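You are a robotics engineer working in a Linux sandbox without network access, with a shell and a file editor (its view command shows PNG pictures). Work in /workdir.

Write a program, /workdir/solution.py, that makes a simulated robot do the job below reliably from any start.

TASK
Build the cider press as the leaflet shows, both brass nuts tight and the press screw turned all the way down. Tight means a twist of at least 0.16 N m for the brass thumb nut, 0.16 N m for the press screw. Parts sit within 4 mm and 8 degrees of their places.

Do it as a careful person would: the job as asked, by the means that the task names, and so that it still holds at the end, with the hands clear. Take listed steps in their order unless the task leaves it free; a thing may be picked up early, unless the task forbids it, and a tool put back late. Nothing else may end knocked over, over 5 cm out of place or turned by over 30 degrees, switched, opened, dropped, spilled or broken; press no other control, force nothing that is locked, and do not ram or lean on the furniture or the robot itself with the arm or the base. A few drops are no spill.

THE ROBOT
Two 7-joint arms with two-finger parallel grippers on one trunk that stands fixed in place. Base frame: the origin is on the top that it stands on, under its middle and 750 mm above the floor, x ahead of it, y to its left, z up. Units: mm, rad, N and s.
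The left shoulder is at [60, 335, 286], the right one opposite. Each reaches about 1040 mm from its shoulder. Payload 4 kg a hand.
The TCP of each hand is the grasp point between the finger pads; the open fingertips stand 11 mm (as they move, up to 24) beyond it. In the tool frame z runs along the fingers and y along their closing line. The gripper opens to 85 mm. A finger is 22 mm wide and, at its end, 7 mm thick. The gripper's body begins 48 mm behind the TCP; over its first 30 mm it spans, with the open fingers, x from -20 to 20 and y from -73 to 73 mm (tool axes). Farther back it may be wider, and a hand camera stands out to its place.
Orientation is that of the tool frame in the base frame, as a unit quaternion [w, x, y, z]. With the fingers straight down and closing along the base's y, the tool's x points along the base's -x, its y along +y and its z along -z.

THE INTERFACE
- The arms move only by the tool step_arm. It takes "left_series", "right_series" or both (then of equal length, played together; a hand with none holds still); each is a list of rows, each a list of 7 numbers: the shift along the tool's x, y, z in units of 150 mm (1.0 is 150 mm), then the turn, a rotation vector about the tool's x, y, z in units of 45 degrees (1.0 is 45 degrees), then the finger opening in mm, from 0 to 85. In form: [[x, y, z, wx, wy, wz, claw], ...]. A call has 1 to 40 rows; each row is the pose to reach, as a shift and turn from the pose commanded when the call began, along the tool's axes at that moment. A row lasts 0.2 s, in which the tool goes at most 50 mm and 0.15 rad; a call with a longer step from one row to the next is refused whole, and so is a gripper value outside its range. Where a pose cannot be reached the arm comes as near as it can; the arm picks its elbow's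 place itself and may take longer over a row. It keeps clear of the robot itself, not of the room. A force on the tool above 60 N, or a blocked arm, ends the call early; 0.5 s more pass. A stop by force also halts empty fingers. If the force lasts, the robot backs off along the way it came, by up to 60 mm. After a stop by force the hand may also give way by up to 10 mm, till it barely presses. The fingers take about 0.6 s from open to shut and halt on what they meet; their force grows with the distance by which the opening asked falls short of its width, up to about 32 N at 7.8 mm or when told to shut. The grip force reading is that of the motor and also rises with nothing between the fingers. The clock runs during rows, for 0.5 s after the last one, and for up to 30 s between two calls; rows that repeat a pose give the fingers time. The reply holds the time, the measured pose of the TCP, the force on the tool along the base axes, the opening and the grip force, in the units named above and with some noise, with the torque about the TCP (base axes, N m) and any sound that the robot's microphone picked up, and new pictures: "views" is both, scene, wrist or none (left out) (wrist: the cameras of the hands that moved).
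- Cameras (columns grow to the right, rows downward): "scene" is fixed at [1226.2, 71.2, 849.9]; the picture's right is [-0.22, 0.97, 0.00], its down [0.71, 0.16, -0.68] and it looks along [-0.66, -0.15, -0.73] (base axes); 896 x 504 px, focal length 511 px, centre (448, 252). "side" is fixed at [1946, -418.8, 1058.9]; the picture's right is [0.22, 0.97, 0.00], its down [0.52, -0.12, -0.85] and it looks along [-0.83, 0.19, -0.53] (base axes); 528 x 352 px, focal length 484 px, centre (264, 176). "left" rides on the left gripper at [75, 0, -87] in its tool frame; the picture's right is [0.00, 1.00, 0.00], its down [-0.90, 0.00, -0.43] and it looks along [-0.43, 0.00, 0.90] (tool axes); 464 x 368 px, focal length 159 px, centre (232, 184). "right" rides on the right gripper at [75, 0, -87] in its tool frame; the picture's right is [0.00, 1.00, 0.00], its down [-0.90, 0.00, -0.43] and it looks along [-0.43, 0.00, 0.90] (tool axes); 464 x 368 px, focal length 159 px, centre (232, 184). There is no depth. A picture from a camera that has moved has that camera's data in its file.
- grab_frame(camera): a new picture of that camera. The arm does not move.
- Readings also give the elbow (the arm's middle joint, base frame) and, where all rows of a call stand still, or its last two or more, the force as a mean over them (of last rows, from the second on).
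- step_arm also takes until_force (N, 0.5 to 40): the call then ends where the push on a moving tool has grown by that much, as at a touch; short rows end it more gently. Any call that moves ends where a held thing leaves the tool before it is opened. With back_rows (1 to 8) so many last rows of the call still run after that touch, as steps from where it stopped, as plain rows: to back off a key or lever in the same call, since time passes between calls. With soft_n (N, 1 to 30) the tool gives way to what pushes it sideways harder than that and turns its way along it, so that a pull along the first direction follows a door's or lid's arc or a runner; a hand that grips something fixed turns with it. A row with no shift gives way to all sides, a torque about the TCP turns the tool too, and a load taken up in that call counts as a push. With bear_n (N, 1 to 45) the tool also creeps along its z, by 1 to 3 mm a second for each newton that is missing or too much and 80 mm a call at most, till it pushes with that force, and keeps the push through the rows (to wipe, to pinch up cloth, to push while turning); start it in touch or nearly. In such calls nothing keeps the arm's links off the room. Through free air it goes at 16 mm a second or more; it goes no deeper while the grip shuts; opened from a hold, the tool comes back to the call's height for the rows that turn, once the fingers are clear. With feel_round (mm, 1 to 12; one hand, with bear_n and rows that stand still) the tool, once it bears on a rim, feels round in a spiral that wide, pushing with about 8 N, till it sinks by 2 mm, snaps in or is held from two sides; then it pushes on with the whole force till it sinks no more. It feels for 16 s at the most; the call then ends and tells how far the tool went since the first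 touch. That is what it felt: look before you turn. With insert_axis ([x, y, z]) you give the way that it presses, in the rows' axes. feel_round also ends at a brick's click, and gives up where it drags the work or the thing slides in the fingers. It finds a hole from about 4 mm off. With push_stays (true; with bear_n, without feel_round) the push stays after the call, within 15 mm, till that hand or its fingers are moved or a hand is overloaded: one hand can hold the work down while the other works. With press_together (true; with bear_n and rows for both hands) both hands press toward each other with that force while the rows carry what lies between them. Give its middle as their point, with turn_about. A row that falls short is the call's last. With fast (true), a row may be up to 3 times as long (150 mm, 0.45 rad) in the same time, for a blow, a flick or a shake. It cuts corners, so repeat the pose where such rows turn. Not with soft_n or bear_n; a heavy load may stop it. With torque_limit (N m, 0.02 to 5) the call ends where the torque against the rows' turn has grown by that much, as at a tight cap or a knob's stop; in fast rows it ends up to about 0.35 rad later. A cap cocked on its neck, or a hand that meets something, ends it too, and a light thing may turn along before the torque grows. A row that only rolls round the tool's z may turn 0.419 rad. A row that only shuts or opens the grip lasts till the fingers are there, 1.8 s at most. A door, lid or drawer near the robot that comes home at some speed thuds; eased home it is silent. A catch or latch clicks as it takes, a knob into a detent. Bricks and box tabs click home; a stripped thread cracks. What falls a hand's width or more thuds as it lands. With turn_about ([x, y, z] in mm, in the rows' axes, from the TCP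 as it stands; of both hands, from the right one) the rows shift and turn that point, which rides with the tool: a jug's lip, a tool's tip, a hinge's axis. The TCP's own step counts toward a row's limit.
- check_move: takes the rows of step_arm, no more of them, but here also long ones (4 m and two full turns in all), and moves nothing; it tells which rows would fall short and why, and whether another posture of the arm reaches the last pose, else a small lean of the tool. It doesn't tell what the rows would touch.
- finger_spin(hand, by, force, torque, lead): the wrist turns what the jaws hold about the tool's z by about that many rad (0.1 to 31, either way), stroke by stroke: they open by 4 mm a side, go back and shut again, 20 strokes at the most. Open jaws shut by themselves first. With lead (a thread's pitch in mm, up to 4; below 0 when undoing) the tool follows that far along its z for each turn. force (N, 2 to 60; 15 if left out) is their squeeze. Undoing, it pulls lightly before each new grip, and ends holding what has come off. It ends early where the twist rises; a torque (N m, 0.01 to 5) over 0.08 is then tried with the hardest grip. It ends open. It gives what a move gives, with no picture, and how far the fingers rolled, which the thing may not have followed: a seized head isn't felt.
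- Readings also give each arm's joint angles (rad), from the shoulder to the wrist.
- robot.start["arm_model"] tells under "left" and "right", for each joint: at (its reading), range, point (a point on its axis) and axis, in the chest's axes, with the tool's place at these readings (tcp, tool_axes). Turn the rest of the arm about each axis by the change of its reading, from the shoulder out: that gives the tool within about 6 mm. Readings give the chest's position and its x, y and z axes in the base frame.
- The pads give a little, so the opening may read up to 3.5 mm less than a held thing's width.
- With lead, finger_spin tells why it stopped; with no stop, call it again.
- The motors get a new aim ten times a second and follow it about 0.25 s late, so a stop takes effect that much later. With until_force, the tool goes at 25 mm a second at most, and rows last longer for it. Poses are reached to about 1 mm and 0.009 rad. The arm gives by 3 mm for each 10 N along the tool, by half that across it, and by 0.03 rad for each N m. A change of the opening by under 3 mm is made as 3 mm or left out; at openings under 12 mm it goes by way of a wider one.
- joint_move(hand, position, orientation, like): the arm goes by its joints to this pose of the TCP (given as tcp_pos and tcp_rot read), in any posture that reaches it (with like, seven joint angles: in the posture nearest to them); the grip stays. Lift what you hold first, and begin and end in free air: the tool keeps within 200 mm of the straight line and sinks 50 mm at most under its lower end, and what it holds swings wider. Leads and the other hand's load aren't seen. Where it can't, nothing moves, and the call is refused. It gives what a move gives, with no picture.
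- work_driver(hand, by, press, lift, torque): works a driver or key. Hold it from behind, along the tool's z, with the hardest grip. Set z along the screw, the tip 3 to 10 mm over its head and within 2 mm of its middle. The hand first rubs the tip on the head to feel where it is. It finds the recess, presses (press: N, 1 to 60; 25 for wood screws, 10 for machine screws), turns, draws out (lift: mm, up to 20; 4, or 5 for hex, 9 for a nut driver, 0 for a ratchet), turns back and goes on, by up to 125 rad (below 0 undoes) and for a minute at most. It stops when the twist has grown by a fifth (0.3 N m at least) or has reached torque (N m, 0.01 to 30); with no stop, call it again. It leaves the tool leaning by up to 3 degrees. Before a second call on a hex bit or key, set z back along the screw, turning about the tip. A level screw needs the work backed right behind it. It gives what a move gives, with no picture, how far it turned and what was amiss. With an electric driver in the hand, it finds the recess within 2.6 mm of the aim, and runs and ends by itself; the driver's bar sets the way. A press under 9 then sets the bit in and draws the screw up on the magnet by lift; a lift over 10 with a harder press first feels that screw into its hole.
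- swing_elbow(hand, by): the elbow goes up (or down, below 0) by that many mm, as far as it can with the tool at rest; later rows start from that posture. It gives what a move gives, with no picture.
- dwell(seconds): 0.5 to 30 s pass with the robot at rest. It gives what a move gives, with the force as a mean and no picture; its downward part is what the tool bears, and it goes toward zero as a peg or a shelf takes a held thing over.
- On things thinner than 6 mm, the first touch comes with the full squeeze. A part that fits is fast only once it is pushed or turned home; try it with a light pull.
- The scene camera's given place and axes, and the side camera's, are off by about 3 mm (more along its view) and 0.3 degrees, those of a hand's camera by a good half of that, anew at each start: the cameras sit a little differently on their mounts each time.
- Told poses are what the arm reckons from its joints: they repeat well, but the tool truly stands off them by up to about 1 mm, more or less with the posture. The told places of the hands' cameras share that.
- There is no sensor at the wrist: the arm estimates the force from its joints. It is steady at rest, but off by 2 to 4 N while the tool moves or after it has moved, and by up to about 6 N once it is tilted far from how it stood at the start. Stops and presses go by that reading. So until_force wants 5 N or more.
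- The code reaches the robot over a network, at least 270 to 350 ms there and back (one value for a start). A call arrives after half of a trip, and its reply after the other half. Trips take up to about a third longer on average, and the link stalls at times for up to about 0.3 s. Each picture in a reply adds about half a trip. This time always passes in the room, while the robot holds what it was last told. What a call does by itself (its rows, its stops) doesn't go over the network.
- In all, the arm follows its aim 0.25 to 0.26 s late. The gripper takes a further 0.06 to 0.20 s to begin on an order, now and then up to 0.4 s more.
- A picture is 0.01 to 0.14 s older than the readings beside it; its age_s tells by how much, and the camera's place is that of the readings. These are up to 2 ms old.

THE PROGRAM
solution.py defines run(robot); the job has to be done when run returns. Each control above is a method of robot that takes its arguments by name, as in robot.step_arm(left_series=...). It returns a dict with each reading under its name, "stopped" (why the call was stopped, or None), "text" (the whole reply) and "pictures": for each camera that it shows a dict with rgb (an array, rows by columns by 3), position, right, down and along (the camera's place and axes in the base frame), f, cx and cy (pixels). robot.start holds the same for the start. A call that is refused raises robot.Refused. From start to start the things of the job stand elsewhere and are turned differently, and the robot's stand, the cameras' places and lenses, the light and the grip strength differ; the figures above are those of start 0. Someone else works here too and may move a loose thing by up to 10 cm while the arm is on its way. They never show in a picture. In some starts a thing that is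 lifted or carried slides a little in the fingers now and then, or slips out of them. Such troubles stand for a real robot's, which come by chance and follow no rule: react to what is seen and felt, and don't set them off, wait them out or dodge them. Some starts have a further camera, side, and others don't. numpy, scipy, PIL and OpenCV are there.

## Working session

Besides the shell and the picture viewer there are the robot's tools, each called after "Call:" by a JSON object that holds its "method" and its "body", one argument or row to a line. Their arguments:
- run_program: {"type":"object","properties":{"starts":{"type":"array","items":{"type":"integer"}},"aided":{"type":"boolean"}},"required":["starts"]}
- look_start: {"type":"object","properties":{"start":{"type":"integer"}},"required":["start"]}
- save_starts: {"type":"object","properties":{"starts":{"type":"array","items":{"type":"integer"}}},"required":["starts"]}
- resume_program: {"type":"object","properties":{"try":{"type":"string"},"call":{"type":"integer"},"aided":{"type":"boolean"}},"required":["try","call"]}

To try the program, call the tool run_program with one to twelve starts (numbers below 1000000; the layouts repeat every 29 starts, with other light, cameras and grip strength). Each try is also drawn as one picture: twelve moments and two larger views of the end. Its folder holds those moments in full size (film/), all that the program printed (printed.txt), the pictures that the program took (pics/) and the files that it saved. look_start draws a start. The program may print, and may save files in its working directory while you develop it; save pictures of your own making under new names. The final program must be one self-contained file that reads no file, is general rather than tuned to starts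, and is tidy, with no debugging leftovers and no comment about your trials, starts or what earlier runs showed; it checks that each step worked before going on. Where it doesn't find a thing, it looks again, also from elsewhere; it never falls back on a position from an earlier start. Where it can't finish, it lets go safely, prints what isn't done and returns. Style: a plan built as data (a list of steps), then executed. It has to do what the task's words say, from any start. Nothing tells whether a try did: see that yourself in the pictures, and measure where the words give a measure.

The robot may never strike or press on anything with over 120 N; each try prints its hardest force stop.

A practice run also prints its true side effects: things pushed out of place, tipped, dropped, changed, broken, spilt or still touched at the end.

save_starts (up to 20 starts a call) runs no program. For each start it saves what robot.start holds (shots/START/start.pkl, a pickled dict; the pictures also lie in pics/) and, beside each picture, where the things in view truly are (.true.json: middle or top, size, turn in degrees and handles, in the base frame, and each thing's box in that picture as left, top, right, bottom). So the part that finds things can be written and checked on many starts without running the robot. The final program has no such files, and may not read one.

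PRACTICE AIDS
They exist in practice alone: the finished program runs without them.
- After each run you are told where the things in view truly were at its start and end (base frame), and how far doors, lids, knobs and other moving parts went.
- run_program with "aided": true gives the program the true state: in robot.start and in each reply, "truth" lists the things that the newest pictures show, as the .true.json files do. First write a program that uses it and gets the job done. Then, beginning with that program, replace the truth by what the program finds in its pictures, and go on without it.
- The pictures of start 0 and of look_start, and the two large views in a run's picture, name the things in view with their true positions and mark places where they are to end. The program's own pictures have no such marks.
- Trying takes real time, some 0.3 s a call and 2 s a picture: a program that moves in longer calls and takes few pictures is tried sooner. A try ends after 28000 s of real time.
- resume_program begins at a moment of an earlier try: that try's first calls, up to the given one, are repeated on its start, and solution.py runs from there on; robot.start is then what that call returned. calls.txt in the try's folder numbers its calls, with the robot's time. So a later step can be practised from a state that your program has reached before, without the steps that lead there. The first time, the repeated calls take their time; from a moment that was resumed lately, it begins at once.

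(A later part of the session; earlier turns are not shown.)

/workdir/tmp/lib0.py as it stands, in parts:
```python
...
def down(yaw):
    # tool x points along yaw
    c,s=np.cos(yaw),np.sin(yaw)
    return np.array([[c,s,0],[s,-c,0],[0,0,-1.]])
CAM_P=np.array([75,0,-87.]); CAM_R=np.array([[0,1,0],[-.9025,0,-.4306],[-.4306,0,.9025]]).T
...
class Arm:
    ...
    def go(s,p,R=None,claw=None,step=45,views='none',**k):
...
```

View /workdir/tmp/a.png

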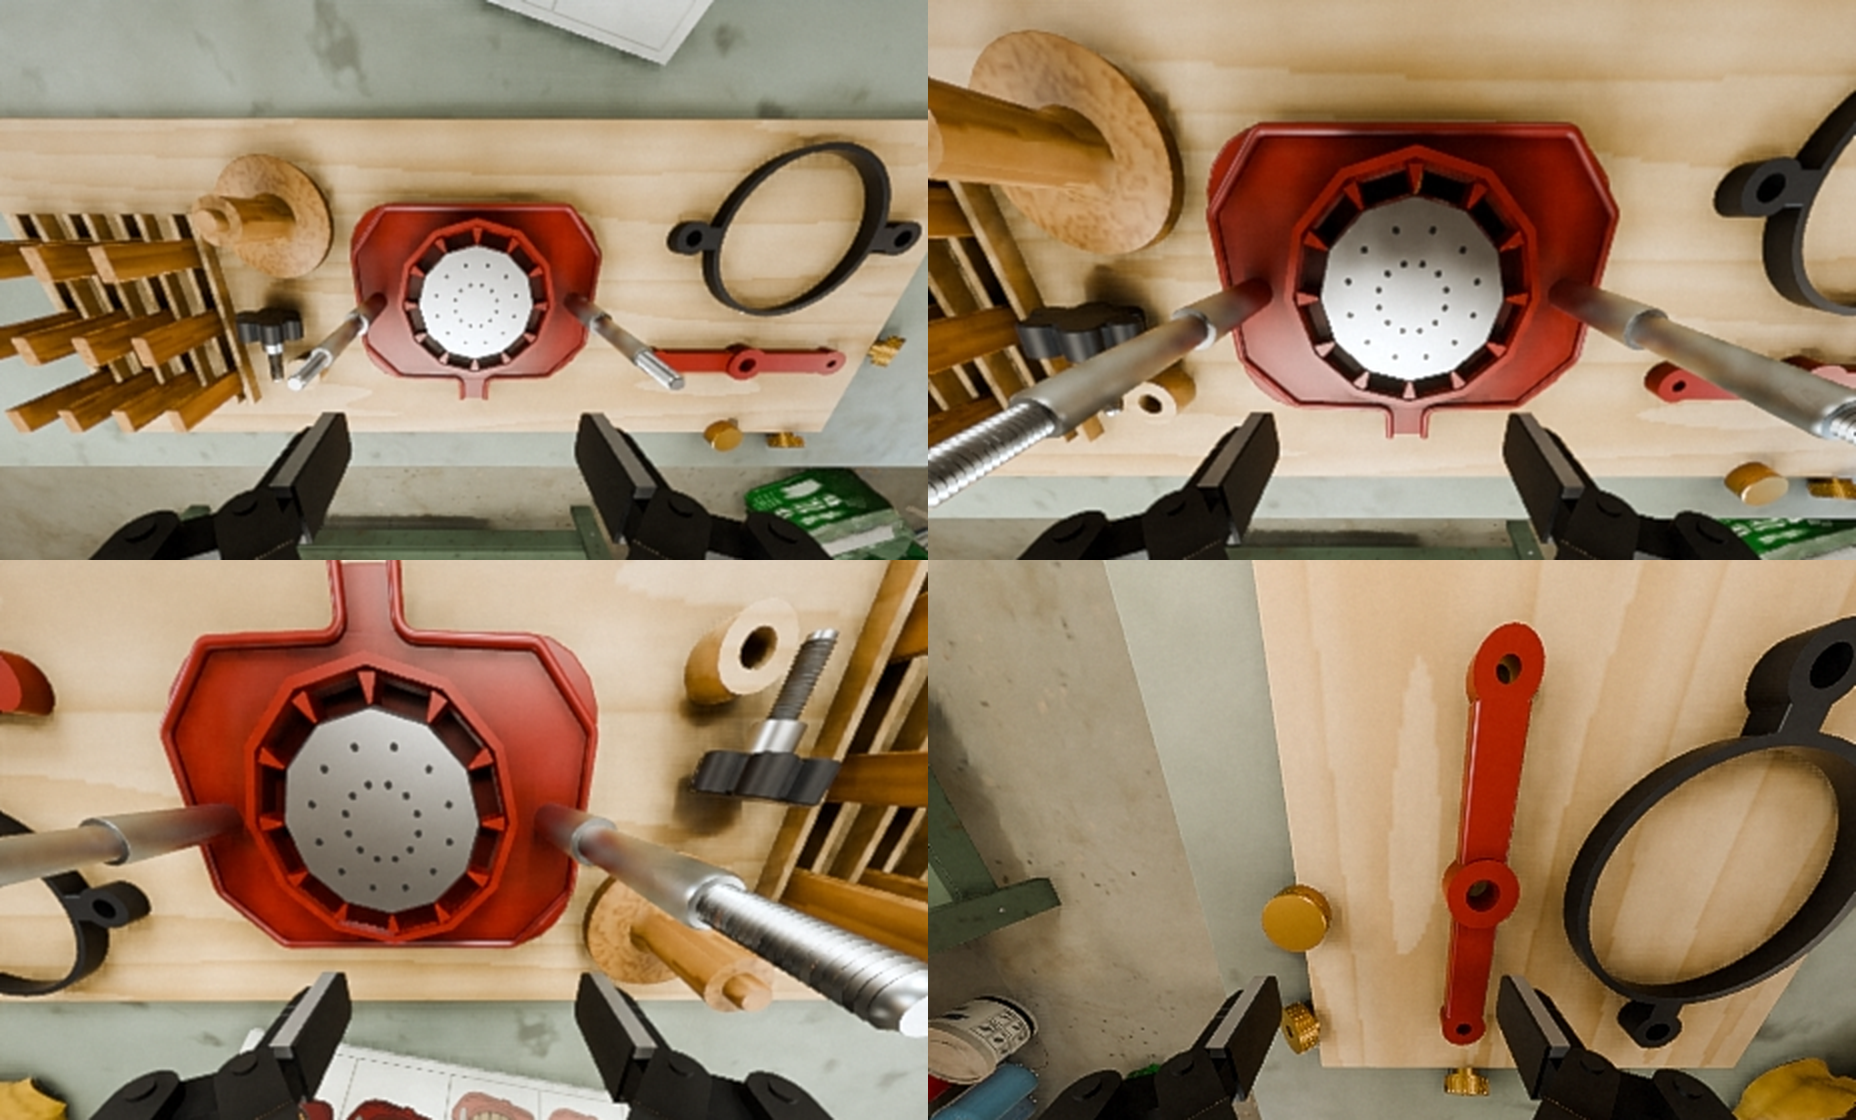

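```bash
cd /workdir; cat > tmp/ut.py <<'EOF'
import json, numpy as np, cv2, glob, pickle
from PIL import Image, ImageDraw
def load(path):
    path=path[:-4] if path.endswith('.png') else path
    d=json.load(open(path+'.json'))
    d={k:(np.array(v) if isinstance(v,list) else v) for k,v in d.items()}
    d['rgb']=np.array(Image.open(path+'.png').convert('RGB')); return d
def ray(p,u,v):
    r=p['along']+p['right']*(u-p['cx'])/p['f']+p['down']*(v-p['cy'])/p['f']; return r/np.linalg.norm(r)
def tri(l):
    A=np.zeros((3,3));b=np.zeros(3)
    for p,u,v in l:
        r=ray(p,u,v);M=np.eye(3)-np.outer(r,r);A+=M;b+=M@p['position']
    return np.linalg.solve(A,b)
def atz(p,u,v,z):
    r=ray(p,u,v); return p['position']+r*(z-p['position'][2])/r[2]
def sheet(ims,cols,path,labels=None):
    ims=[Image.fromarray(np.asarray(i)) if not isinstance(i,Image.Image) else i for i in ims]
    w=max(i.width for i in ims);h=max(i.height for i in ims)
    W=Image.new('RGB',(w*cols,h*((len(ims)+cols-1)//cols)))
    for k,i in enumerate(ims):
        i=i.convert('RGB')
        if labels: ImageDraw.Draw(i).text((3,3),str(labels[k]),fill=(0,255,255),font_size=16,stroke_width=1,stroke_fill=(0,0,0))
        W.paste(i,((k%cols)*w,(k//cols)*h))
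    W.save(path)
EOF
cd tmp; python3 - <<'EOF'
from ut import *
a=load('../runs/003_start0/pics/020_right');b=load('../runs/003_start0/pics/022_right');c=load('../runs/003_start0/pics/026_right');s=load('../runs/003_start0/pics/000_scene')
print(tri([(a,297/2,383/2),(s,476,186)]),tri([(a,677/2,382/2),(s,529,236)]),tri([(a,297/2,383/2),(c,915/2,(1020-560)/2)]))
print(tri([(a,477/2,305/2),(b,(1412-928)/2,298/2),(c,383/2,(823-560)/2)]))
EOF
```

```text
[421.93972111 -54.4950949  171.56858471] [545.90356672  71.50952257 177.58962245] [422.56185115 -49.57647637 179.21772928]
[486.35785158  12.33700921  26.30645495]
```

```bash
cd /workdir; cat tmp/lib0.py > solution.py; cat >> solution.py <<'EOF'
def view(A,c,yaw,h,tilt=0,off=0):
    # camera at height h, straight over c when tilt=0
    R=down(np.radians(yaw))@Rot.from_euler('y',tilt,degrees=True).as_matrix()
    eye=np.array([c[0],c[1],h])+off*np.array([np.cos(np.radians(yaw)),np.sin(np.radians(yaw)),0])
    return A.go(eye-R@CAM_P,R,views='wrist')
def run(robot):
    L=Arm(robot,'left'); R=Arm(robot,'right')
    C=np.array([485,11.])
    L.go((500,350,330),claw=40)
    R.go((450,-100,300),claw=40)
    view(R,C,180,310)
    view(R,C,135,310)
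    view(R,C,135,170)
    view(R,C,135,170,0,70)
    view(R,C,135,150,0,30)
    view(R,C,135,310,0,60)
    view(R,C,45,310)
    view(R,C,-45,310)
    view(R,C,-45,170)
    view(R,C,-45,170,0,70)
    view(R,C,-45,150,0,30)
    view(R,C,-45,310,0,60)
    view(R,C,-100,310,0,60)
    view(R,(285,-217),-45,260)
    view(R,(285,-217),-135,260)
    view(R,(285,-217),45,260)
    view(R,(285,-217),135,240)
    view(R,(330,-80),135,240)
    view(R,(430,-140),135,220)
    view(R,(430,-140),45,290,0,-30)
    view(R,(430,-140),-45,220)
    view(R,(430,-140),-45,160,0,50)
    view(R,(430,-140),-45,160,0,100)
    R.go((450,-300,320),down(np.pi/2))
    view(L,C,180,310)
    view(L,C,135,310)
    view(L,C,135,170)
    view(L,C,135,170,0,70)
    view(L,C,135,310,0,60)
    view(L,C,225,310)
    view(L,C,315,310)
    view(L,C,315,170)
    view(L,C,315,170,0,70)
    view(L,C,315,310,0,60)
    view(L,(635,235),315,310)
    view(L,(635,235),315,170)
    view(L,(635,235),315,170,0,90)
    view(L,(716,154),315,150)
    view(L,(716,154),250,150,0,50)
    view(L,(635,235),180,170)
    view(L,(635,235),135,170)
    view(L,(635,235),135,170,0,90)
    view(L,(716,154),135,150,0,90)
    view(L,(792,101),170,150,-20,90)
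    view(L,(850,200),180,160,-30,90)
EOF
python3 -c "
import sys; sys.path.insert(0,'tmp')
from lib0 import *
print(down(np.pi)@Rot.from_euler('y',-30,degrees=True).as_matrix())"
```

```text
[[-8.66025404e-01  1.22464680e-16  5.00000000e-01]
 [ 1.06057524e-16  1.00000000e+00 -6.12323400e-17]
 [-5.00000000e-01  0.00000000e+00 -8.66025404e-01]]
```

Call:
{"method": "run_program", "body": {
  "starts": [0]
}}

```text
start 0: the program ran to its end; ended at 118 s after 47 calls; force stops 0; side effects: none; picture: runs/004_start0/film.png
truly, at the start (base frame, mm): oak stave middle [283.0, -304.0, 53.0], turned 45.0 degrees; oak stave middle [313.0, -274.0, 53.0], turned 45.0 degrees; oak stave middle [342.0, -245.0, 53.0], turned 45.0 degrees; oak stave middle [372.0, -215.0, 53.0], turned 45.0 degrees; oak stave middle [241.0, -262.0, 53.0], turned 45.0 degrees; oak stave middle [270.0, -232.0, 53.0], turned 45.0 degrees; oak stave middle [300.0, -202.0, 53.0], turned 45.0 degrees; oak stave middle [330.0, -172.0, 53.0], turned 45.0 degrees; oak stave middle [198.0, -219.0, 53.0], turned 45.0 degrees; oak stave middle [228.0, -189.0, 53.0], turned 45.0 degrees; oak stave middle [257.0, -160.0, 53.0], turned 45.0 degrees; oak stave middle [287.0, -130.0, 53.0], turned 45.0 degrees; iron hoop middle [635.0, 235.0, 17.0], turned 45.0 degrees; oak plunger middle [322.0, -60.0, 53.0], turned 45.0 degrees; thrust cap middle [792.0, 101.0, 17.0], turned 62.0 degrees; press beam middle [716.0, 154.0, 18.0], turned 45.0 degrees
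truly, at the end (base frame, mm): oak stave middle [284.0, -304.0, 53.0], turned 45.0 degrees; oak stave middle [313.0, -274.0, 53.0], turned 45.0 degrees; oak stave middle [343.0, -244.0, 53.0], turned 45.0 degrees; oak stave middle [373.0, -214.0, 53.0], turned 45.0 degrees; oak stave middle [241.0, -261.0, 53.0], turned 45.0 degrees; oak stave middle [271.0, -231.0, 53.0], turned 45.0 degrees; oak stave middle [301.0, -202.0, 53.0], turned 45.0 degrees; oak stave middle [330.0, -172.0, 53.0], turned 45.0 degrees; oak stave middle [199.0, -219.0, 53.0], turned 45.0 degrees; oak stave middle [229.0, -189.0, 53.0], turned 45.0 degrees; oak stave middle [258.0, -159.0, 53.0], turned 45.0 degrees; oak stave middle [288.0, -130.0, 53.0], turned 45.0 degrees; iron hoop middle [636.0, 235.0, 17.0], turned 45.0 degrees; oak plunger middle [322.0, -60.0, 53.0], turned 45.0 degrees; thrust cap middle [793.0, 101.0, 17.0], turned 62.0 degrees; press beam middle [716.0, 155.0, 18.0], turned 45.0 degrees
] err [-1.2  1.1 -1.1] [-0.006 -0.004  0.   ] None 80.2 [-0.1, -1.4, 1.0] [0.283, 0.73, -0.724, 1.244, 0.478, 1.333, 2.941]
left to [538.  64. 223.] err [ 0.5 -0.   1.9] [-0.004  0.     0.006] None 84.3 [-0.9, -0.5, 0.9] [0.314, 0.663, -0.363, 1.225, 0.23, 1.299, 1.691]
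left to [432.  64. 223.] err [ 0.  -0.9 -0.6] [-0.004  0.006 -0.001] None 87.7 [0.1, -0.9, 0.1] [0.616, 0.426, 0.0, 1.597, -0.003, 1.115, 0.168]
left to [432.  64.  83.] err [-0.2  0.4 -0.2] [ 0.    -0.004 -0.004] None 89.4 [-0.3, -0.3, 0.5] [0.614, 0.63, -0.007, 1.777, 0.009, 0.74, 0.157]
left to [481.5  14.5  83. ] err [ 0.1 -0.1 -0.2] [-0.    -0.006 -0.004] None 90.7 [0.2, -0.3, 0.1] [0.639, 0.75, -0.003, 1.513, 0.007, 0.885, 0.136]
left to [474.4  21.6 223. ] err [-1.3  0.5  0.2] [0.003 0.003 0.005] None 93.2 [-0.7, -0.8, 1.9] [0.628, 0.552, -0.017, 1.382, 0.012, 1.204, 0.141]
left to [582. 288. 223.] err [ 0.7  0.1 -0.9] [-0.002  0.005  0.005] None 95.6 [-1.0, -1.0, 1.6] [0.099, 0.572, 0.044, 1.347, -0.031, 1.22, 0.738]
left to [582. 288.  83.] err [-0.1  0.8  0.2] [ 0.001  0.002 -0.006] None 97.4 [-0.1, 0.4, 0.3] [0.096, 0.74, 0.033, 1.536, -0.03, 0.866, 0.728]
left to [645.6 224.4  83. ] err [-0.3  0.   0. ] [ 0.002 -0.001  0.003] None 99.7 [0.2, 0.6, 1.3] [0.195, 0.88, 0.037, 1.229, -0.031, 1.033, 0.632]
left to [663. 207.  63.] err [ 0.2 -0.4  0.3] [ 0.002 -0.001  0.003] None 101.6 [-1.0, -0.4, 2.4] [0.218, 0.953, 0.038, 1.14, -0.033, 1.051, 0.607]
left to [724.6 177.5  63. ] err [0.  0.  0.2] [-0.004  0.002 -0.001] None 104.4 [0.3, 0.9, 0.4] [0.169, 1.147, -0.18, 0.717, 0.169, 1.29, 1.628]
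left to [710. 235.  83.] err [ 0.2  0.4 -0.2] [ 0.002 -0.006 -0.002] None 107.1 [-0.4, -0.5, -0.5] [-0.01, 1.073, -0.426, 0.883, 0.393, 1.246, 2.806]
left to [688. 182.  83.] err [ 2.6  6.7 -0.3] [ 0.002  0.006 -0.092] None 110.0 [0.2, -0.4, 0.8] [-0.154, 1.443, -1.637, 0.918, 1.506, 1.703, 3.061]
left to [624.4 245.6  83. ] err [-0.8 -1.  -0.1] [ 0.001 -0.003 -0.001] None 112.1 [-1.5, -0.9, 0.7] [-0.384, 1.445, -1.676, 1.316, 1.475, 1.698, 2.981]
left to [705.4 164.6  63. ] err [-39.2  39.5   9. ] [-0.001 -0.002 -0.008] None 114.3 [1.3, 0.5, -0.2] [-0.234, 1.491, -1.709, 1.089, 1.564, 1.728, 3.056]
left to [802.1  99.2  93.9] err [0.  0.6 1.8] [-0.001  0.006  0.002] None 116.2 [1.0, -1.2, -0.5] [0.021, 1.471, -1.684, 0.747, 1.778, 1.438, 2.548]
left to [868.5 200.  122.2] err [-0.2 -1.3 -1.8] [ 0.003 -0.002  0.003] None 117.8 [1.6, -2.1, 0.5] [-0.127, 1.463, -1.663, 0.803, 1.887, 1.302, 2.443]
```

```bash
cd /workdir; cut -c1-170 runs/004_start0/printed.txt | head -30; cd tmp; python3 - <<'EOF'
from ut import *
f=sorted(glob.glob('../runs/004_start0/pics/*.png'))[4:]
print([x[-13:-4] for x in f])
sheet([Image.open(x).crop((40,0,424,240)) for x in f[:25]],5,'a.png',[x.split('/')[-1][:-4] for x in f[:25]])
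EOF
```

```text
left to [500 350 330] err [ 0.3 -0.3  0.2] [-0.002 -0.     0.002] None 2.7 [0.6, -0.9, 0.4] [-0.435, 0.37, -0.576, 1.389, 0.201, 1.44, 3.002]
right to [ 450 -100  300] err [ 0.6 -1.1 -0.5] [-0.002  0.004  0.002] None 5.2 [-0.3, 0.1, -1.0] [-0.159, 0.639, -1.239, 1.419, 0.597, 1.497, 2.086]
right to [560.  11. 223.] err [-0.5  0.7  1.4] [ 0.004 -0.    -0.   ] None 7.6 [-0.5, -0.5, -1.0] [0.241, 0.97, -1.045, 0.934, 0.796, 1.578, 2.133]
right to [538. -42. 223.] err [ 0.4  0.7 -1.3] [-0.004 -0.    -0.001] None 10.5 [1.2, -0.8, -0.4] [0.117, 0.833, -0.942, 1.178, 0.651, 1.422, 1.386]
right to [538. -42.  83.] err [ 0.7 -1.6  1. ] [0. 0. 0.] None 13.0 [-0.2, -0.9, -0.3] [0.124, 0.976, -0.836, 1.37, 0.75, 1.124, 1.293]
right to [488.5   7.5  83. ] err [-0.3  0.2  0.2] [ 0.001 -0.003  0.   ] None 14.3 [0.3, -0.8, -1.1] [0.237, 0.958, -0.841, 1.426, 0.757, 1.1, 1.141]
right to [516.8 -20.8  63. ] err [0.2 1.3 1.4] [-0.002  0.001  0.   ] None 15.7 [-2.1, 1.8, 4.5] [0.175, 0.995, -0.829, 1.41, 0.775, 1.077, 1.213]
right to [4.956e+02 4.000e-01 2.230e+02] err [ 0.1 -0.6 -3.1] [ 0.002 -0.001  0.   ] None 18.2 [-0.2, -0.2, -1.5] [0.204, 0.808, -0.937, 1.232, 0.634, 1.398, 1.271]
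right to [432. -42. 223.] err [-0.1 -0.5  0.2] [ 0.001 -0.002 -0.   ] None 22.3 [0.1, 0.0, -1.4] [0.272, 0.529, -0.602, 1.531, 0.314, 1.182, -0.145]
right to [432.  64. 223.] err [-0.4 -0.   0.7] [-0.003 -0.001  0.002] None 25.6 [1.2, -0.6, -1.1] [0.698, 0.628, -0.208, 1.26, 0.126, 1.265, -1.691]
right to [432.  64.  83.] err [0.9 1.3 0.5] [0.003 0.003 0.   ] None 27.4 [0.7, -0.5, 0.5] [0.719, 0.785, -0.164, 1.454, 0.15, 0.911, -1.712]
right to [481.5  14.5  83. ] err [ 0.2 -0.7 -0.3] [-0.002 -0.006 -0.004] None 28.7 [-0.1, 0.5, -0.1] [0.571, 0.794, -0.19, 1.443, 0.164, 0.922, -1.588]
right to [453.2  42.8  63. ] err [ 0.8 -0.3  1.7] [ 0.008  0.008 -0.001] None 30.1 [2.3, -2.5, 3.3] [0.661, 0.81, -0.169, 1.477, 0.169, 0.86, -1.672]
right to [474.4  21.6 223. ] err [-0.4  0.2 -2.1] [-0.003 -0.003  0.003] None 31.8 [-0.1, -0.6, -1.2] [0.583, 0.637, -0.216, 1.257, 0.131, 1.265, -1.587]
right to [487.6  25.8 223. ] err [-0.1  0.2  0. ] [-0.002 -0.004  0.002] None 34.1 [-0.1, -0.9, 0.2] [0.707, 0.648, 0.031, 1.21, -0.024, 1.283, -2.421]
right to [ 232. -164.  173.] err [ 0.7 -1.4  0.5] [-0.002  0.001 -0.004] None 36.8 [-0.1, 0.3, -0.4] [0.576, 0.049, -0.188, 2.313, 0.014, 0.784, -1.557]
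right to [ 338. -164.  173.] err [0.8 0.8 0.8] [-0.003  0.003 -0.   ] None 40.2 [-0.3, -0.9, -1.7] [0.6, 0.225, 0.08, 2.089, -0.028, 0.833, -2.857]
right to [ 232. -270.  173.] err [-0.7 -0.1 -0.4] [-0.002 -0.001 -0.003] None 45.7 [0.9, 0.8, -1.7] [0.302, -0.096, -0.028, 2.454, -0.002, 0.784, 0.461]
right to [ 338. -270.  153.] err [ 0.2 -0.3  0. ] [-0.001 -0.002  0.003] None 49.1 [-0.5, -0.2, -0.2] [0.169, 0.187, -0.044, 2.238, 0.014, 0.717, 2.129]
right to [ 383. -133.  153.] err [ 0.4 -1.7  0.4] [-0.001 -0.002 -0.004] None 51.6 [-0.2, -0.1, 0.1] [0.445, 0.37, -0.126, 1.962, 0.065, 0.813, 1.752]
right to [ 483. -193.  133.] err [-1.5  1.  -0.6] [ 0.    -0.004  0.005] None 53.9 [0.8, -1.9, 0.5] [0.241, 0.524, -0.106, 1.777, 0.077, 0.843, 1.965]
right to [ 355.8 -214.2  203. ] err [ 0.7 -0.6  0.7] [0.008 0.001 0.004] None 57.2 [1.7, -0.2, -1.4] [0.552, 0.157, 0.222, 2.058, -0.052, 0.934, 0.48]
right to [377. -87. 133.] err [-2.2 -1.1  0.7] [ 0.006  0.004 -0.006] None 60.6 [-3.8, -4.6, 2.3] [1.002, 0.452, 0.471, 1.951, -0.276, 0.794, -1.159]
right to [ 412.3 -122.3   73. ] err [3.7 2.1 3. ] [ 0.004 -0.006  0.009] None 61.9 [1.5, 0.3, 7.8] [0.806, 0.592, 0.4, 1.953, -0.368, 0.667, -0.969]
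right to [ 447.7 -157.7   73. ] err [-2.2 -0.8 -4. ] [-0.009  0.004 -0.006] None 63.3 [-0.2, 0.1, -0.3] [0.691, 0.623, 0.393, 1.918, -0.354, 0.675, -0.866]
right to [ 450 -300  320] err [-0.1 -0.2  0.6] [-0.    -0.003 -0.003] None 67.6 [-0.4, 0.0, -1.1] [0.068, 0.201, -0.009, 1.587, 0.003, 1.353, 1.497]
left to [560.  11. 223.] err [-0.1  0.9  0.5] [ 0.     0.    -0.002] None 71.0 [-1.3, -0.3, 1.4] [0.335, 0.803, -0.539, 1.016, 0.384, 1.412, 2.347]
left to [538. -42. 223.] err [ 1.  -0.9  0.6] [ 0.002 -0.001 -0.001] None 73.9 [0.2, -0.8, 0.9] [0.394, 0.874, -0.695, 0.934, 0.515, 1.478, 2.99]
left to [538. -42.  83.] err [-0.3  0.4  0. ] [0. 0. 0.] None 75.6 [-0.3, 0.7, 0.5] [0.374, 1.004, -0.648, 1.157, 0.586, 1.159, 2.908]
left to [488.5   7.5  83. ] err [-0.1 -0.9 -1.3] [0.003 0.001 0.   ] None 77.7 [0.1, -0.1, 0.4] [0.295, 0.873, -0.637, 1.464, 0.572, 0.997, 2.85]
['004_right', '005_right', '007_right', '008_right', '009_right', '011_right', '012_right', '014_right', '015_right', '017_right', '018_right', '019_right', '020_right', '022_right', '023_right', '025_right', '027_right', '028_right', '030_right', '031_right', '033_right', '034_right', '035_right', '/038_left', '/040_left', '/041_left', '/042_left', '/044_left', '/045_left', '/047_left', '/048_left', '/050_left', '/051_left', '/052_left', '/054_left', '/055_left', '/056_left', '/058_left', '/059_left', '/061_left', '/062_left', '/063_left', '/065_left', '/066_left']
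```

View /workdir/tmp/a.png

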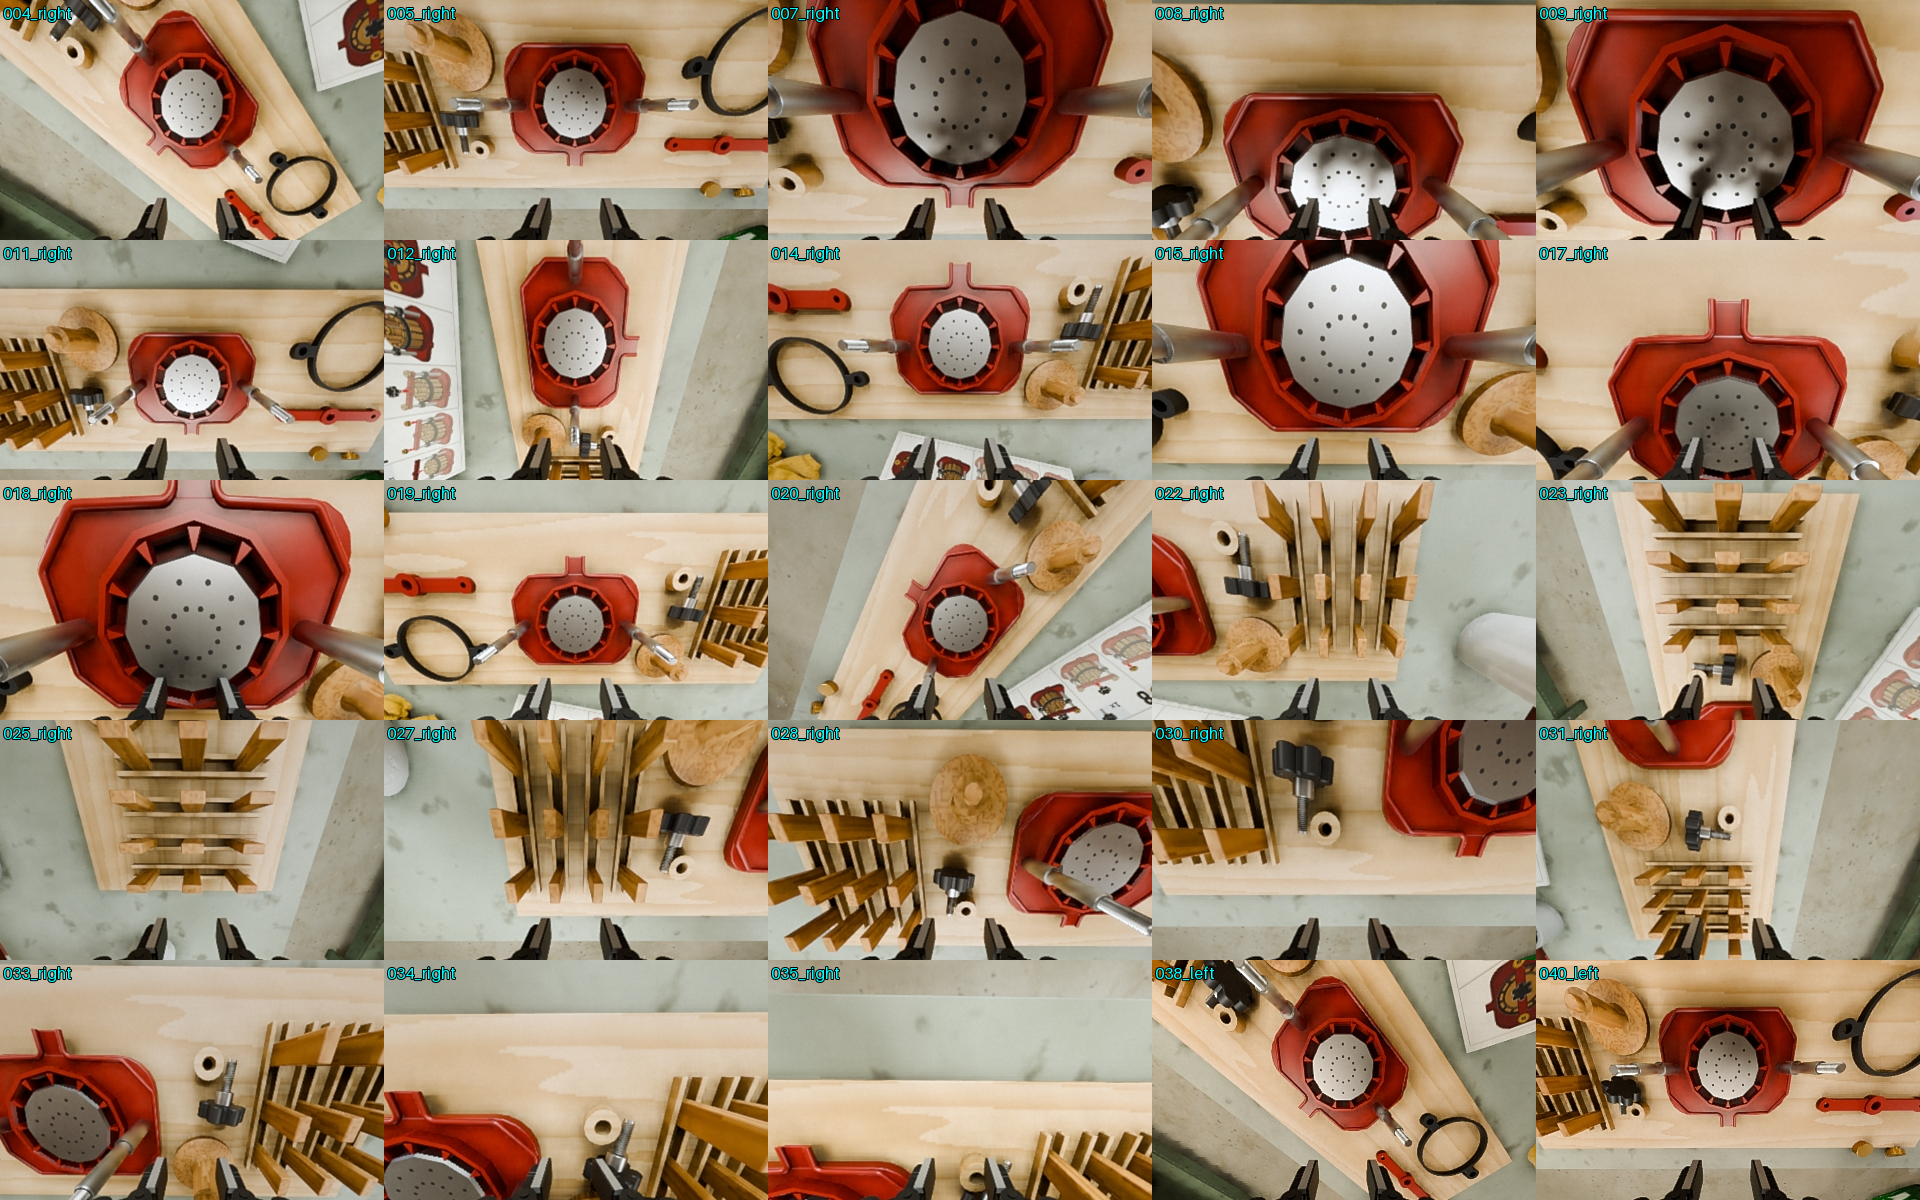

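```bash
cd /workdir/tmp; cat > cal0.py <<'EOF'
from ut import *
from scipy.optimize import least_squares
from scipy.spatial.transform import Rotation as Rot
from scipy import ndimage as ndi
def corr(p,x):
    M=np.stack([p['right'],p['down'],p['along']],1)
    U,_,V=np.linalg.svd(M); M=U@V
    q=dict(p); q['position']=p['position']+M@x[:3]; M=M@Rot.from_rotvec(x[3:6]).as_matrix()
    q['right'],q['down'],q['along']=M.T; return q
def proj(p,P):
    P=np.asarray(P)-p['position']; d=P@p['along']
    return np.stack([p['cx']+p['f']*(P@p['right'])/d,p['cy']+p['f']*(P@p['down'])/d],-1)
def dots(p,C,z):
    g=cv2.cvtColor(p['rgb'],cv2.COLOR_RGB2GRAY).astype('f4')
    s=159/np.linalg.norm(p['position']-[*C,z])
    sg=max(.8,1.2*s)
    L=ndi.gaussian_laplace(np.log(g+20),sg)*sg*sg
    m=(L==ndi.maximum_filter(L,5))&(L>.03)
    out=[]
    for v,u in zip(*np.nonzero(m)):
        if not(1<v<366 and 1<u<462): continue
        du=(L[v,u+1]-L[v,u-1])/2/(2*L[v,u]-L[v,u+1]-L[v,u-1]); dv=(L[v+1,u]-L[v-1,u])/2/(2*L[v,u]-L[v+1,u]-L[v-1,u])
        P=atz(p,u+du+.5,v+dv+.5,z)
        if np.linalg.norm(P[:2]-C)<37: out.append((u+du+.5,v+dv+.5,*P[:2]))
    return np.array(out)
if __name__=='__main__':
  for hand,names in [('right','004 005 007 008 009 011 012 014 015 018 019 020'),('left','038 040 041 042 044 045 047 048 050 051')]:
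    pics=[load(f'../runs/004_start0/pics/{n}_{hand}') for n in names.split()]
    C=np.array([485,11.]);z=33
    obs=[]
    for p in pics:
        D=dots(p,C,z); c=D[:,2:].mean(0); q=D[:,2:]-c
        if p is pics[2]: print(np.round(np.hypot(*q.T),1),np.round((np.degrees(np.arctan2(q[:,1],q[:,0]))-45)%30))
        obs.append(D)
    def model(x):
        a=np.radians(np.arange(12)*30)
        P=[np.stack([x[0]+r*np.cos(a+x[3]+o),x[1]+r*np.sin(a+x[3]+o),0*a+x[2]],1) for r,o in((x[4],np.radians(15)),(x[5],np.radians(15)))]
        return np.concatenate(P)
    x=np.array([485,11,33,np.pi/4,16,30,0,0,0,0,0,0,0,0.])
    def pr(p,x):
        uv=proj(corr(p,x[6:12]),model(x))-[232,184]
        return uv*(1+x[12]+x[13]*(uv**2).sum(1,keepdims=True)/159**2)+[232,184]
    for it in range(4):
        M=[]
        for p,D in zip(pics,obs):
            uv=pr(p,x); d=np.linalg.norm(uv[:,None]-D[None,:,:2],axis=2); j=d.argmin(1); ok=d.min(1)<(4 if it<2 else 1)
            M.append((ok,D[j[ok],:2]))
        f=lambda x:np.concatenate([(pr(p,x)[ok]-o).ravel() for p,(ok,o) in zip(pics,M)]+[x[12:]*(100)])
        r=least_squares(f,x,loss='soft_l1',f_scale=.3); x=r.x
    print(hand,np.round(x,4),np.sqrt(np.mean(r.fun**2)))
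    for p,(ok,o) in zip(pics,M):
        e=pr(p,x)[ok]-o; print(ok.sum(),np.round(e.mean(0),2),np.round(e.std(0),2))
    np.save(f'cal_{hand}.npy',x)
EOF
python3 cal0.py
```

```text
[28.5 28.9 26.3 27.6 38.6 22.4 25.1 17.5 21.  33.5 37.  12.5 15.9  9.5
 11.2 18.3 28.9 15.5 31.8 30.  26.7 27.8] [ 6. 16. 27. 26. 30. 19.  5. 14. 13. 29.  0. 18. 16. 10.  7. 13.  4. 23.
 29.  5. 13. 24.]
right [ 4.841331e+02  1.126380e+01  2.270950e+01  7.876000e-01  1.802060e+01
  3.402690e+01 -1.714700e+00 -6.759200e+00  1.836630e+01 -2.400000e-03
  3.800000e-03 -5.400000e-03 -7.000000e-04 -1.500000e-03] 0.12045316597575652
19 [-0.08  0.03] [0.05 0.06]
20 [-0.05  0.01] [0.05 0.06]
19 [ 0.09 -0.  ] [0.06 0.17]
18 [-0.24  0.05] [0.08 0.06]
18 [ 0.05 -0.05] [0.06 0.06]
24 [0.06 0.01] [0.07 0.09]
23 [ 0.03 -0.1 ] [0.06 0.06]
21 [-0.12  0.11] [0.05 0.07]
19 [-0.08 -0.02] [0.1  0.26]
18 [0.07 0.01] [0.05 0.05]
24 [0.1  0.08] [0.06 0.06]
23 [ 0.05 -0.13] [0.04 0.06]
[35.2 34.7 33.4 32.7 34.6 35.8 33.2 34.6 16.8 16.2 18.4 16.6 36.5 34.4
 17.9 19.6 20.5 18.9 35.7 37.3 21.  19.9 28.  21.1 20.9 25.8 36.8 30.7
 29.8 30.7 36.7] [17. 16. 18. 16. 15. 18. 13. 19. 21. 16. 22. 12. 19. 12. 11. 22. 20.  9.
 12. 18. 18. 10. 16. 15. 12.  2. 12. 24. 19. 17. 22.]
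left [ 4.856853e+02  1.156620e+01  5.025590e+01  7.877000e-01  1.799790e+01
  3.394850e+01  1.045500e+00  3.583700e+00 -1.093540e+01  1.000000e-03
 -1.300000e-03  5.300000e-03  9.700000e-03 -5.000000e-03] 0.1577770311886431
24 [-0.15  0.07] [0.07 0.1 ]
24 [ 0.18 -0.01] [0.08 0.07]
21 [-0.02 -0.05] [0.19 0.4 ]
18 [-0.04 -0.01] [0.12 0.08]
22 [ 0.01 -0.06] [0.11 0.13]
23 [-0.01  0.01] [0.05 0.07]
23 [-0.06 -0.  ] [0.07 0.06]
19 [0.03 0.02] [0.15 0.21]
18 [0.01 0.04] [0.06 0.08]
21 [ 0.05 -0.02] [0.08 0.07]
```

```bash
cd /workdir/tmp; sed -i 's/+\[x\[12:\]\*(100)\])/+[x[12:]*(1e4),x[6:9]*.3])/' cal0.py; python3 cal0.py | grep -A2 -E "^(left|right)"; cat > meas.py <<'EOF'
from cal0 import *
XR=np.load('cal_right.npy');XL=np.load('cal_left.npy')
def get(n,run='004'):
    f=glob.glob(f'../runs/{run}_start0/pics/{n:03d}_*.png')[0]; X=XR if 'right' in f else XL
    p=corr(load(f),X[6:12])
    # to the press frame
    R=Rot.from_euler('z',-X[3]).as_matrix()
    p['position']=R@(p['position']-[X[0],X[1],0])
    for k in('right','down','along'): p[k]=R@p[k]
    return p
def samp(p,P):
    uv=proj(p,P).astype('f4')-.5
    return cv2.remap(p['rgb'],uv[...,0],uv[...,1],cv2.INTER_CUBIC)
def ortho(p,z,x0,x1,y0,y1,res):
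    X,Y=np.meshgrid(np.arange(x0,x1,res)+res/2,np.arange(y1,y0,-res)-res/2)
    return samp(p,np.stack([X,Y,X*0+z],-1))
def elev(p,y,x0,x1,z0,z1,res):
    X,Z=np.meshgrid(np.arange(x0,x1,res)+res/2,np.arange(z1,z0,-res)-res/2)
    return samp(p,np.stack([X,X*0+y,Z],-1))
def grid(im,x0,x1,y0,y1,res,step=10):
    im=Image.fromarray(im).convert('RGB'); d=ImageDraw.Draw(im,'RGBA')
    for x in range(int(np.ceil(x0/step))*step,int(x1),step):
        d.line([((x-x0)/res,0),((x-x0)/res,im.height)],fill=(0,255,255,70)); d.text(((x-x0)/res+1,im.height-12),str(x),fill=(0,255,0))
    for y in range(int(np.ceil(y0/step))*step,int(y1),step):
        d.line([(0,(y1-y)/res),(im.width,(y1-y)/res)],fill=(0,255,255,70)); d.text((0,(y1-y)/res),str(y),fill=(0,255,0))
    return im
def sweep(ns,box,zs,res=.5):
    ps=[get(n) for n in ns]; out=[]
    for z in zs:
        I=[cv2.cvtColor(ortho(p,z,*box,res),cv2.COLOR_RGB2GRAY).astype('f4') for p in ps]
        I=[cv2.GaussianBlur(i,(0,0),1.5)-cv2.GaussianBlur(i,(0,0),5) for i in I]; I=[i/np.linalg.norm(i) for i in I]
        out.append(np.linalg.norm(np.mean(I,0)))
    k=np.argmax(out); return round(zs[k],2),round(out[k],2)
EOF
python3 - <<'EOF'
from meas import *
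print('board',sweep([5,11,14,19,33,30],(-170,-100,-150,-100),np.arange(0,20,.25)))
print('board',sweep([5,11,14,19,4,20],(-60,60,90,120),np.arange(0,20,.25)))
print('board',sweep([5,11,14,19,4,20],(30,100,-140,-100),np.arange(0,20,.25)))
print('plate',sweep([7,8,15,18],(-30,30,-30,30),np.arange(20,50,.25)))
ims=[]
for n,z in((7,40),(15,40)):
    b=(-75,75,-75,75); ims.append(grid(ortho(get(n),z,*b,.17),*b,.17))
sheet(ims,2,'a.png')
EOF
```

```text
right [ 4.840985e+02  1.126290e+01  4.125560e+01  7.877000e-01  1.802180e+01
  3.402610e+01 -1.807000e+00  1.171800e+00  1.441500e+00 -2.600000e-03
  4.200000e-03 -5.400000e-03 -0.000000e+00 -0.000000e+00] 0.1316921932836663
--
left [ 4.856661e+02  1.158250e+01  4.029130e+01  7.876000e-01  1.799330e+01
  3.397360e+01  1.054500e+00 -1.148000e+00 -7.322000e-01 -1.800000e-03
 -1.300000e-03  5.200000e-03  0.000000e+00 -0.000000e+00] 0.15782991756487716
board (np.float64(7.75), np.float32(0.72))
board (np.float64(5.0), np.float32(0.89))
board (np.float64(12.0), np.float32(0.57))
plate (np.float64(41.25), np.float32(0.92))
```

View /workdir/tmp/a.png

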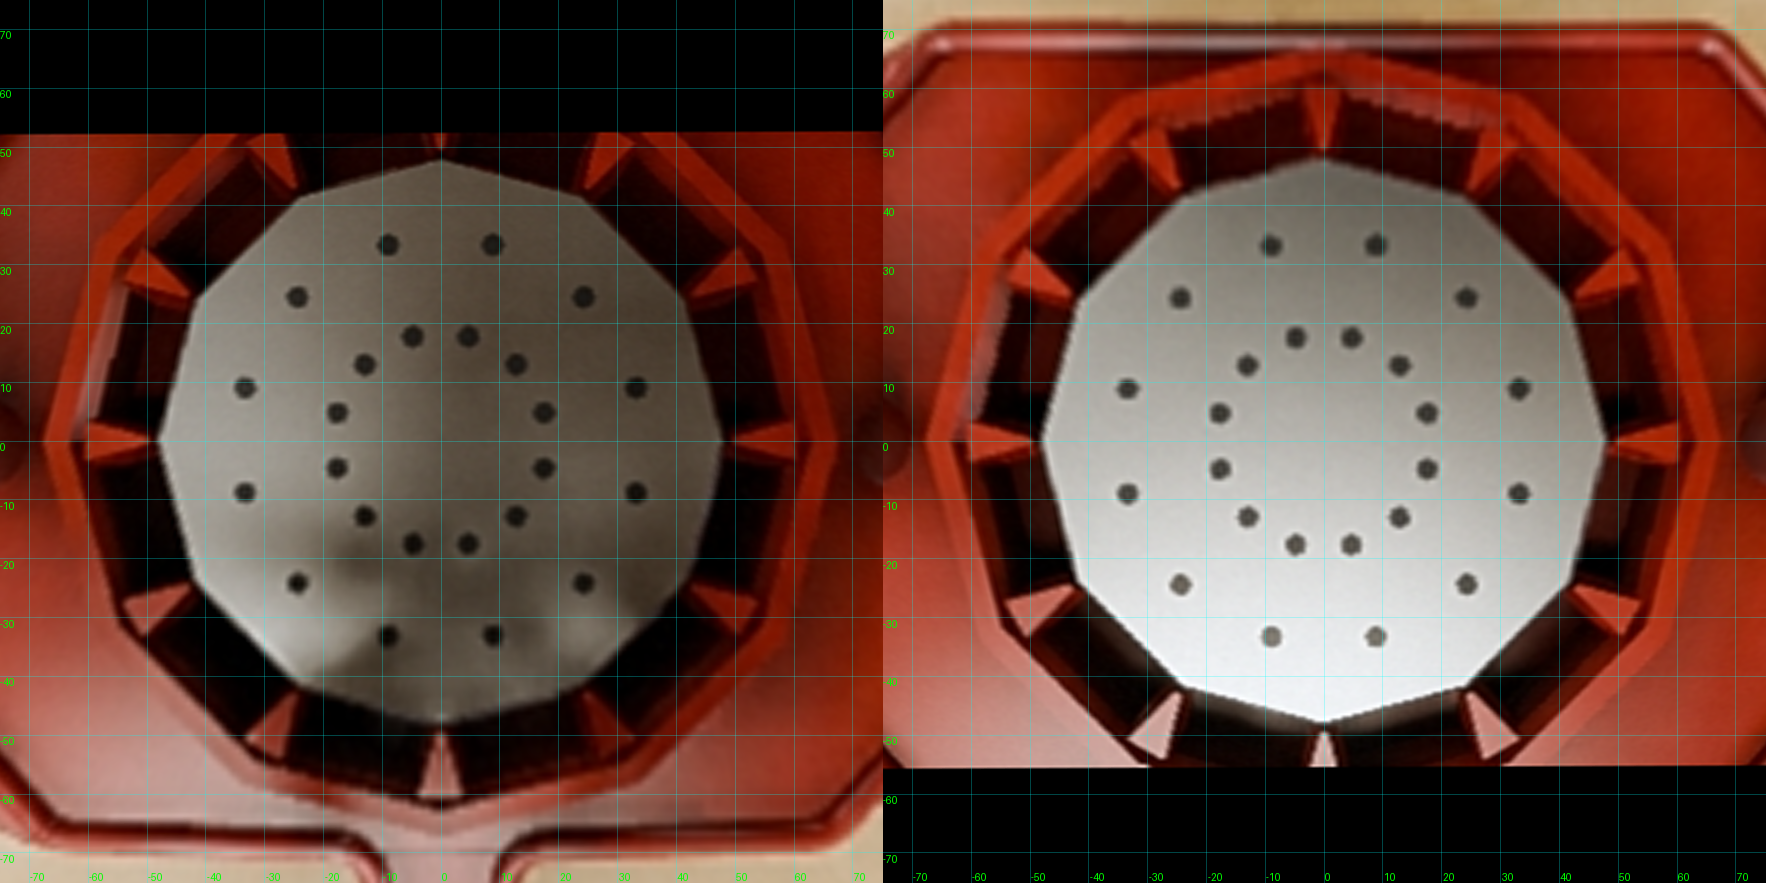

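```bash
cd /workdir/tmp; python3 - <<'EOF'
from meas import *
ims=[]
b=(60,110,10,190)
for n in (8,17,11,19):
    ims.append(grid(elev(get(n),0,*b,.25),*b,.25))
def get3(n):
    return get(n,'003')
for n in (22,26):
    ims.append(grid(elev(get3(n),0,*b,.25),*b,.25))
b=(-110,-60,10,190)
for n in (22,26):
    ims.append(grid(elev(get3(n),0,*b,.25),*b,.25))
sheet(ims,8,'a.png')
ims=[]
b=(155,375,-130,120)
for n,z in((54,25),(58,27),(61,25)):
    ims.append(grid(ortho(get(n),z,*b,.36),*b,.36,20))
sheet(ims,3,'b.png')
EOF
```

```text
(no output)
```

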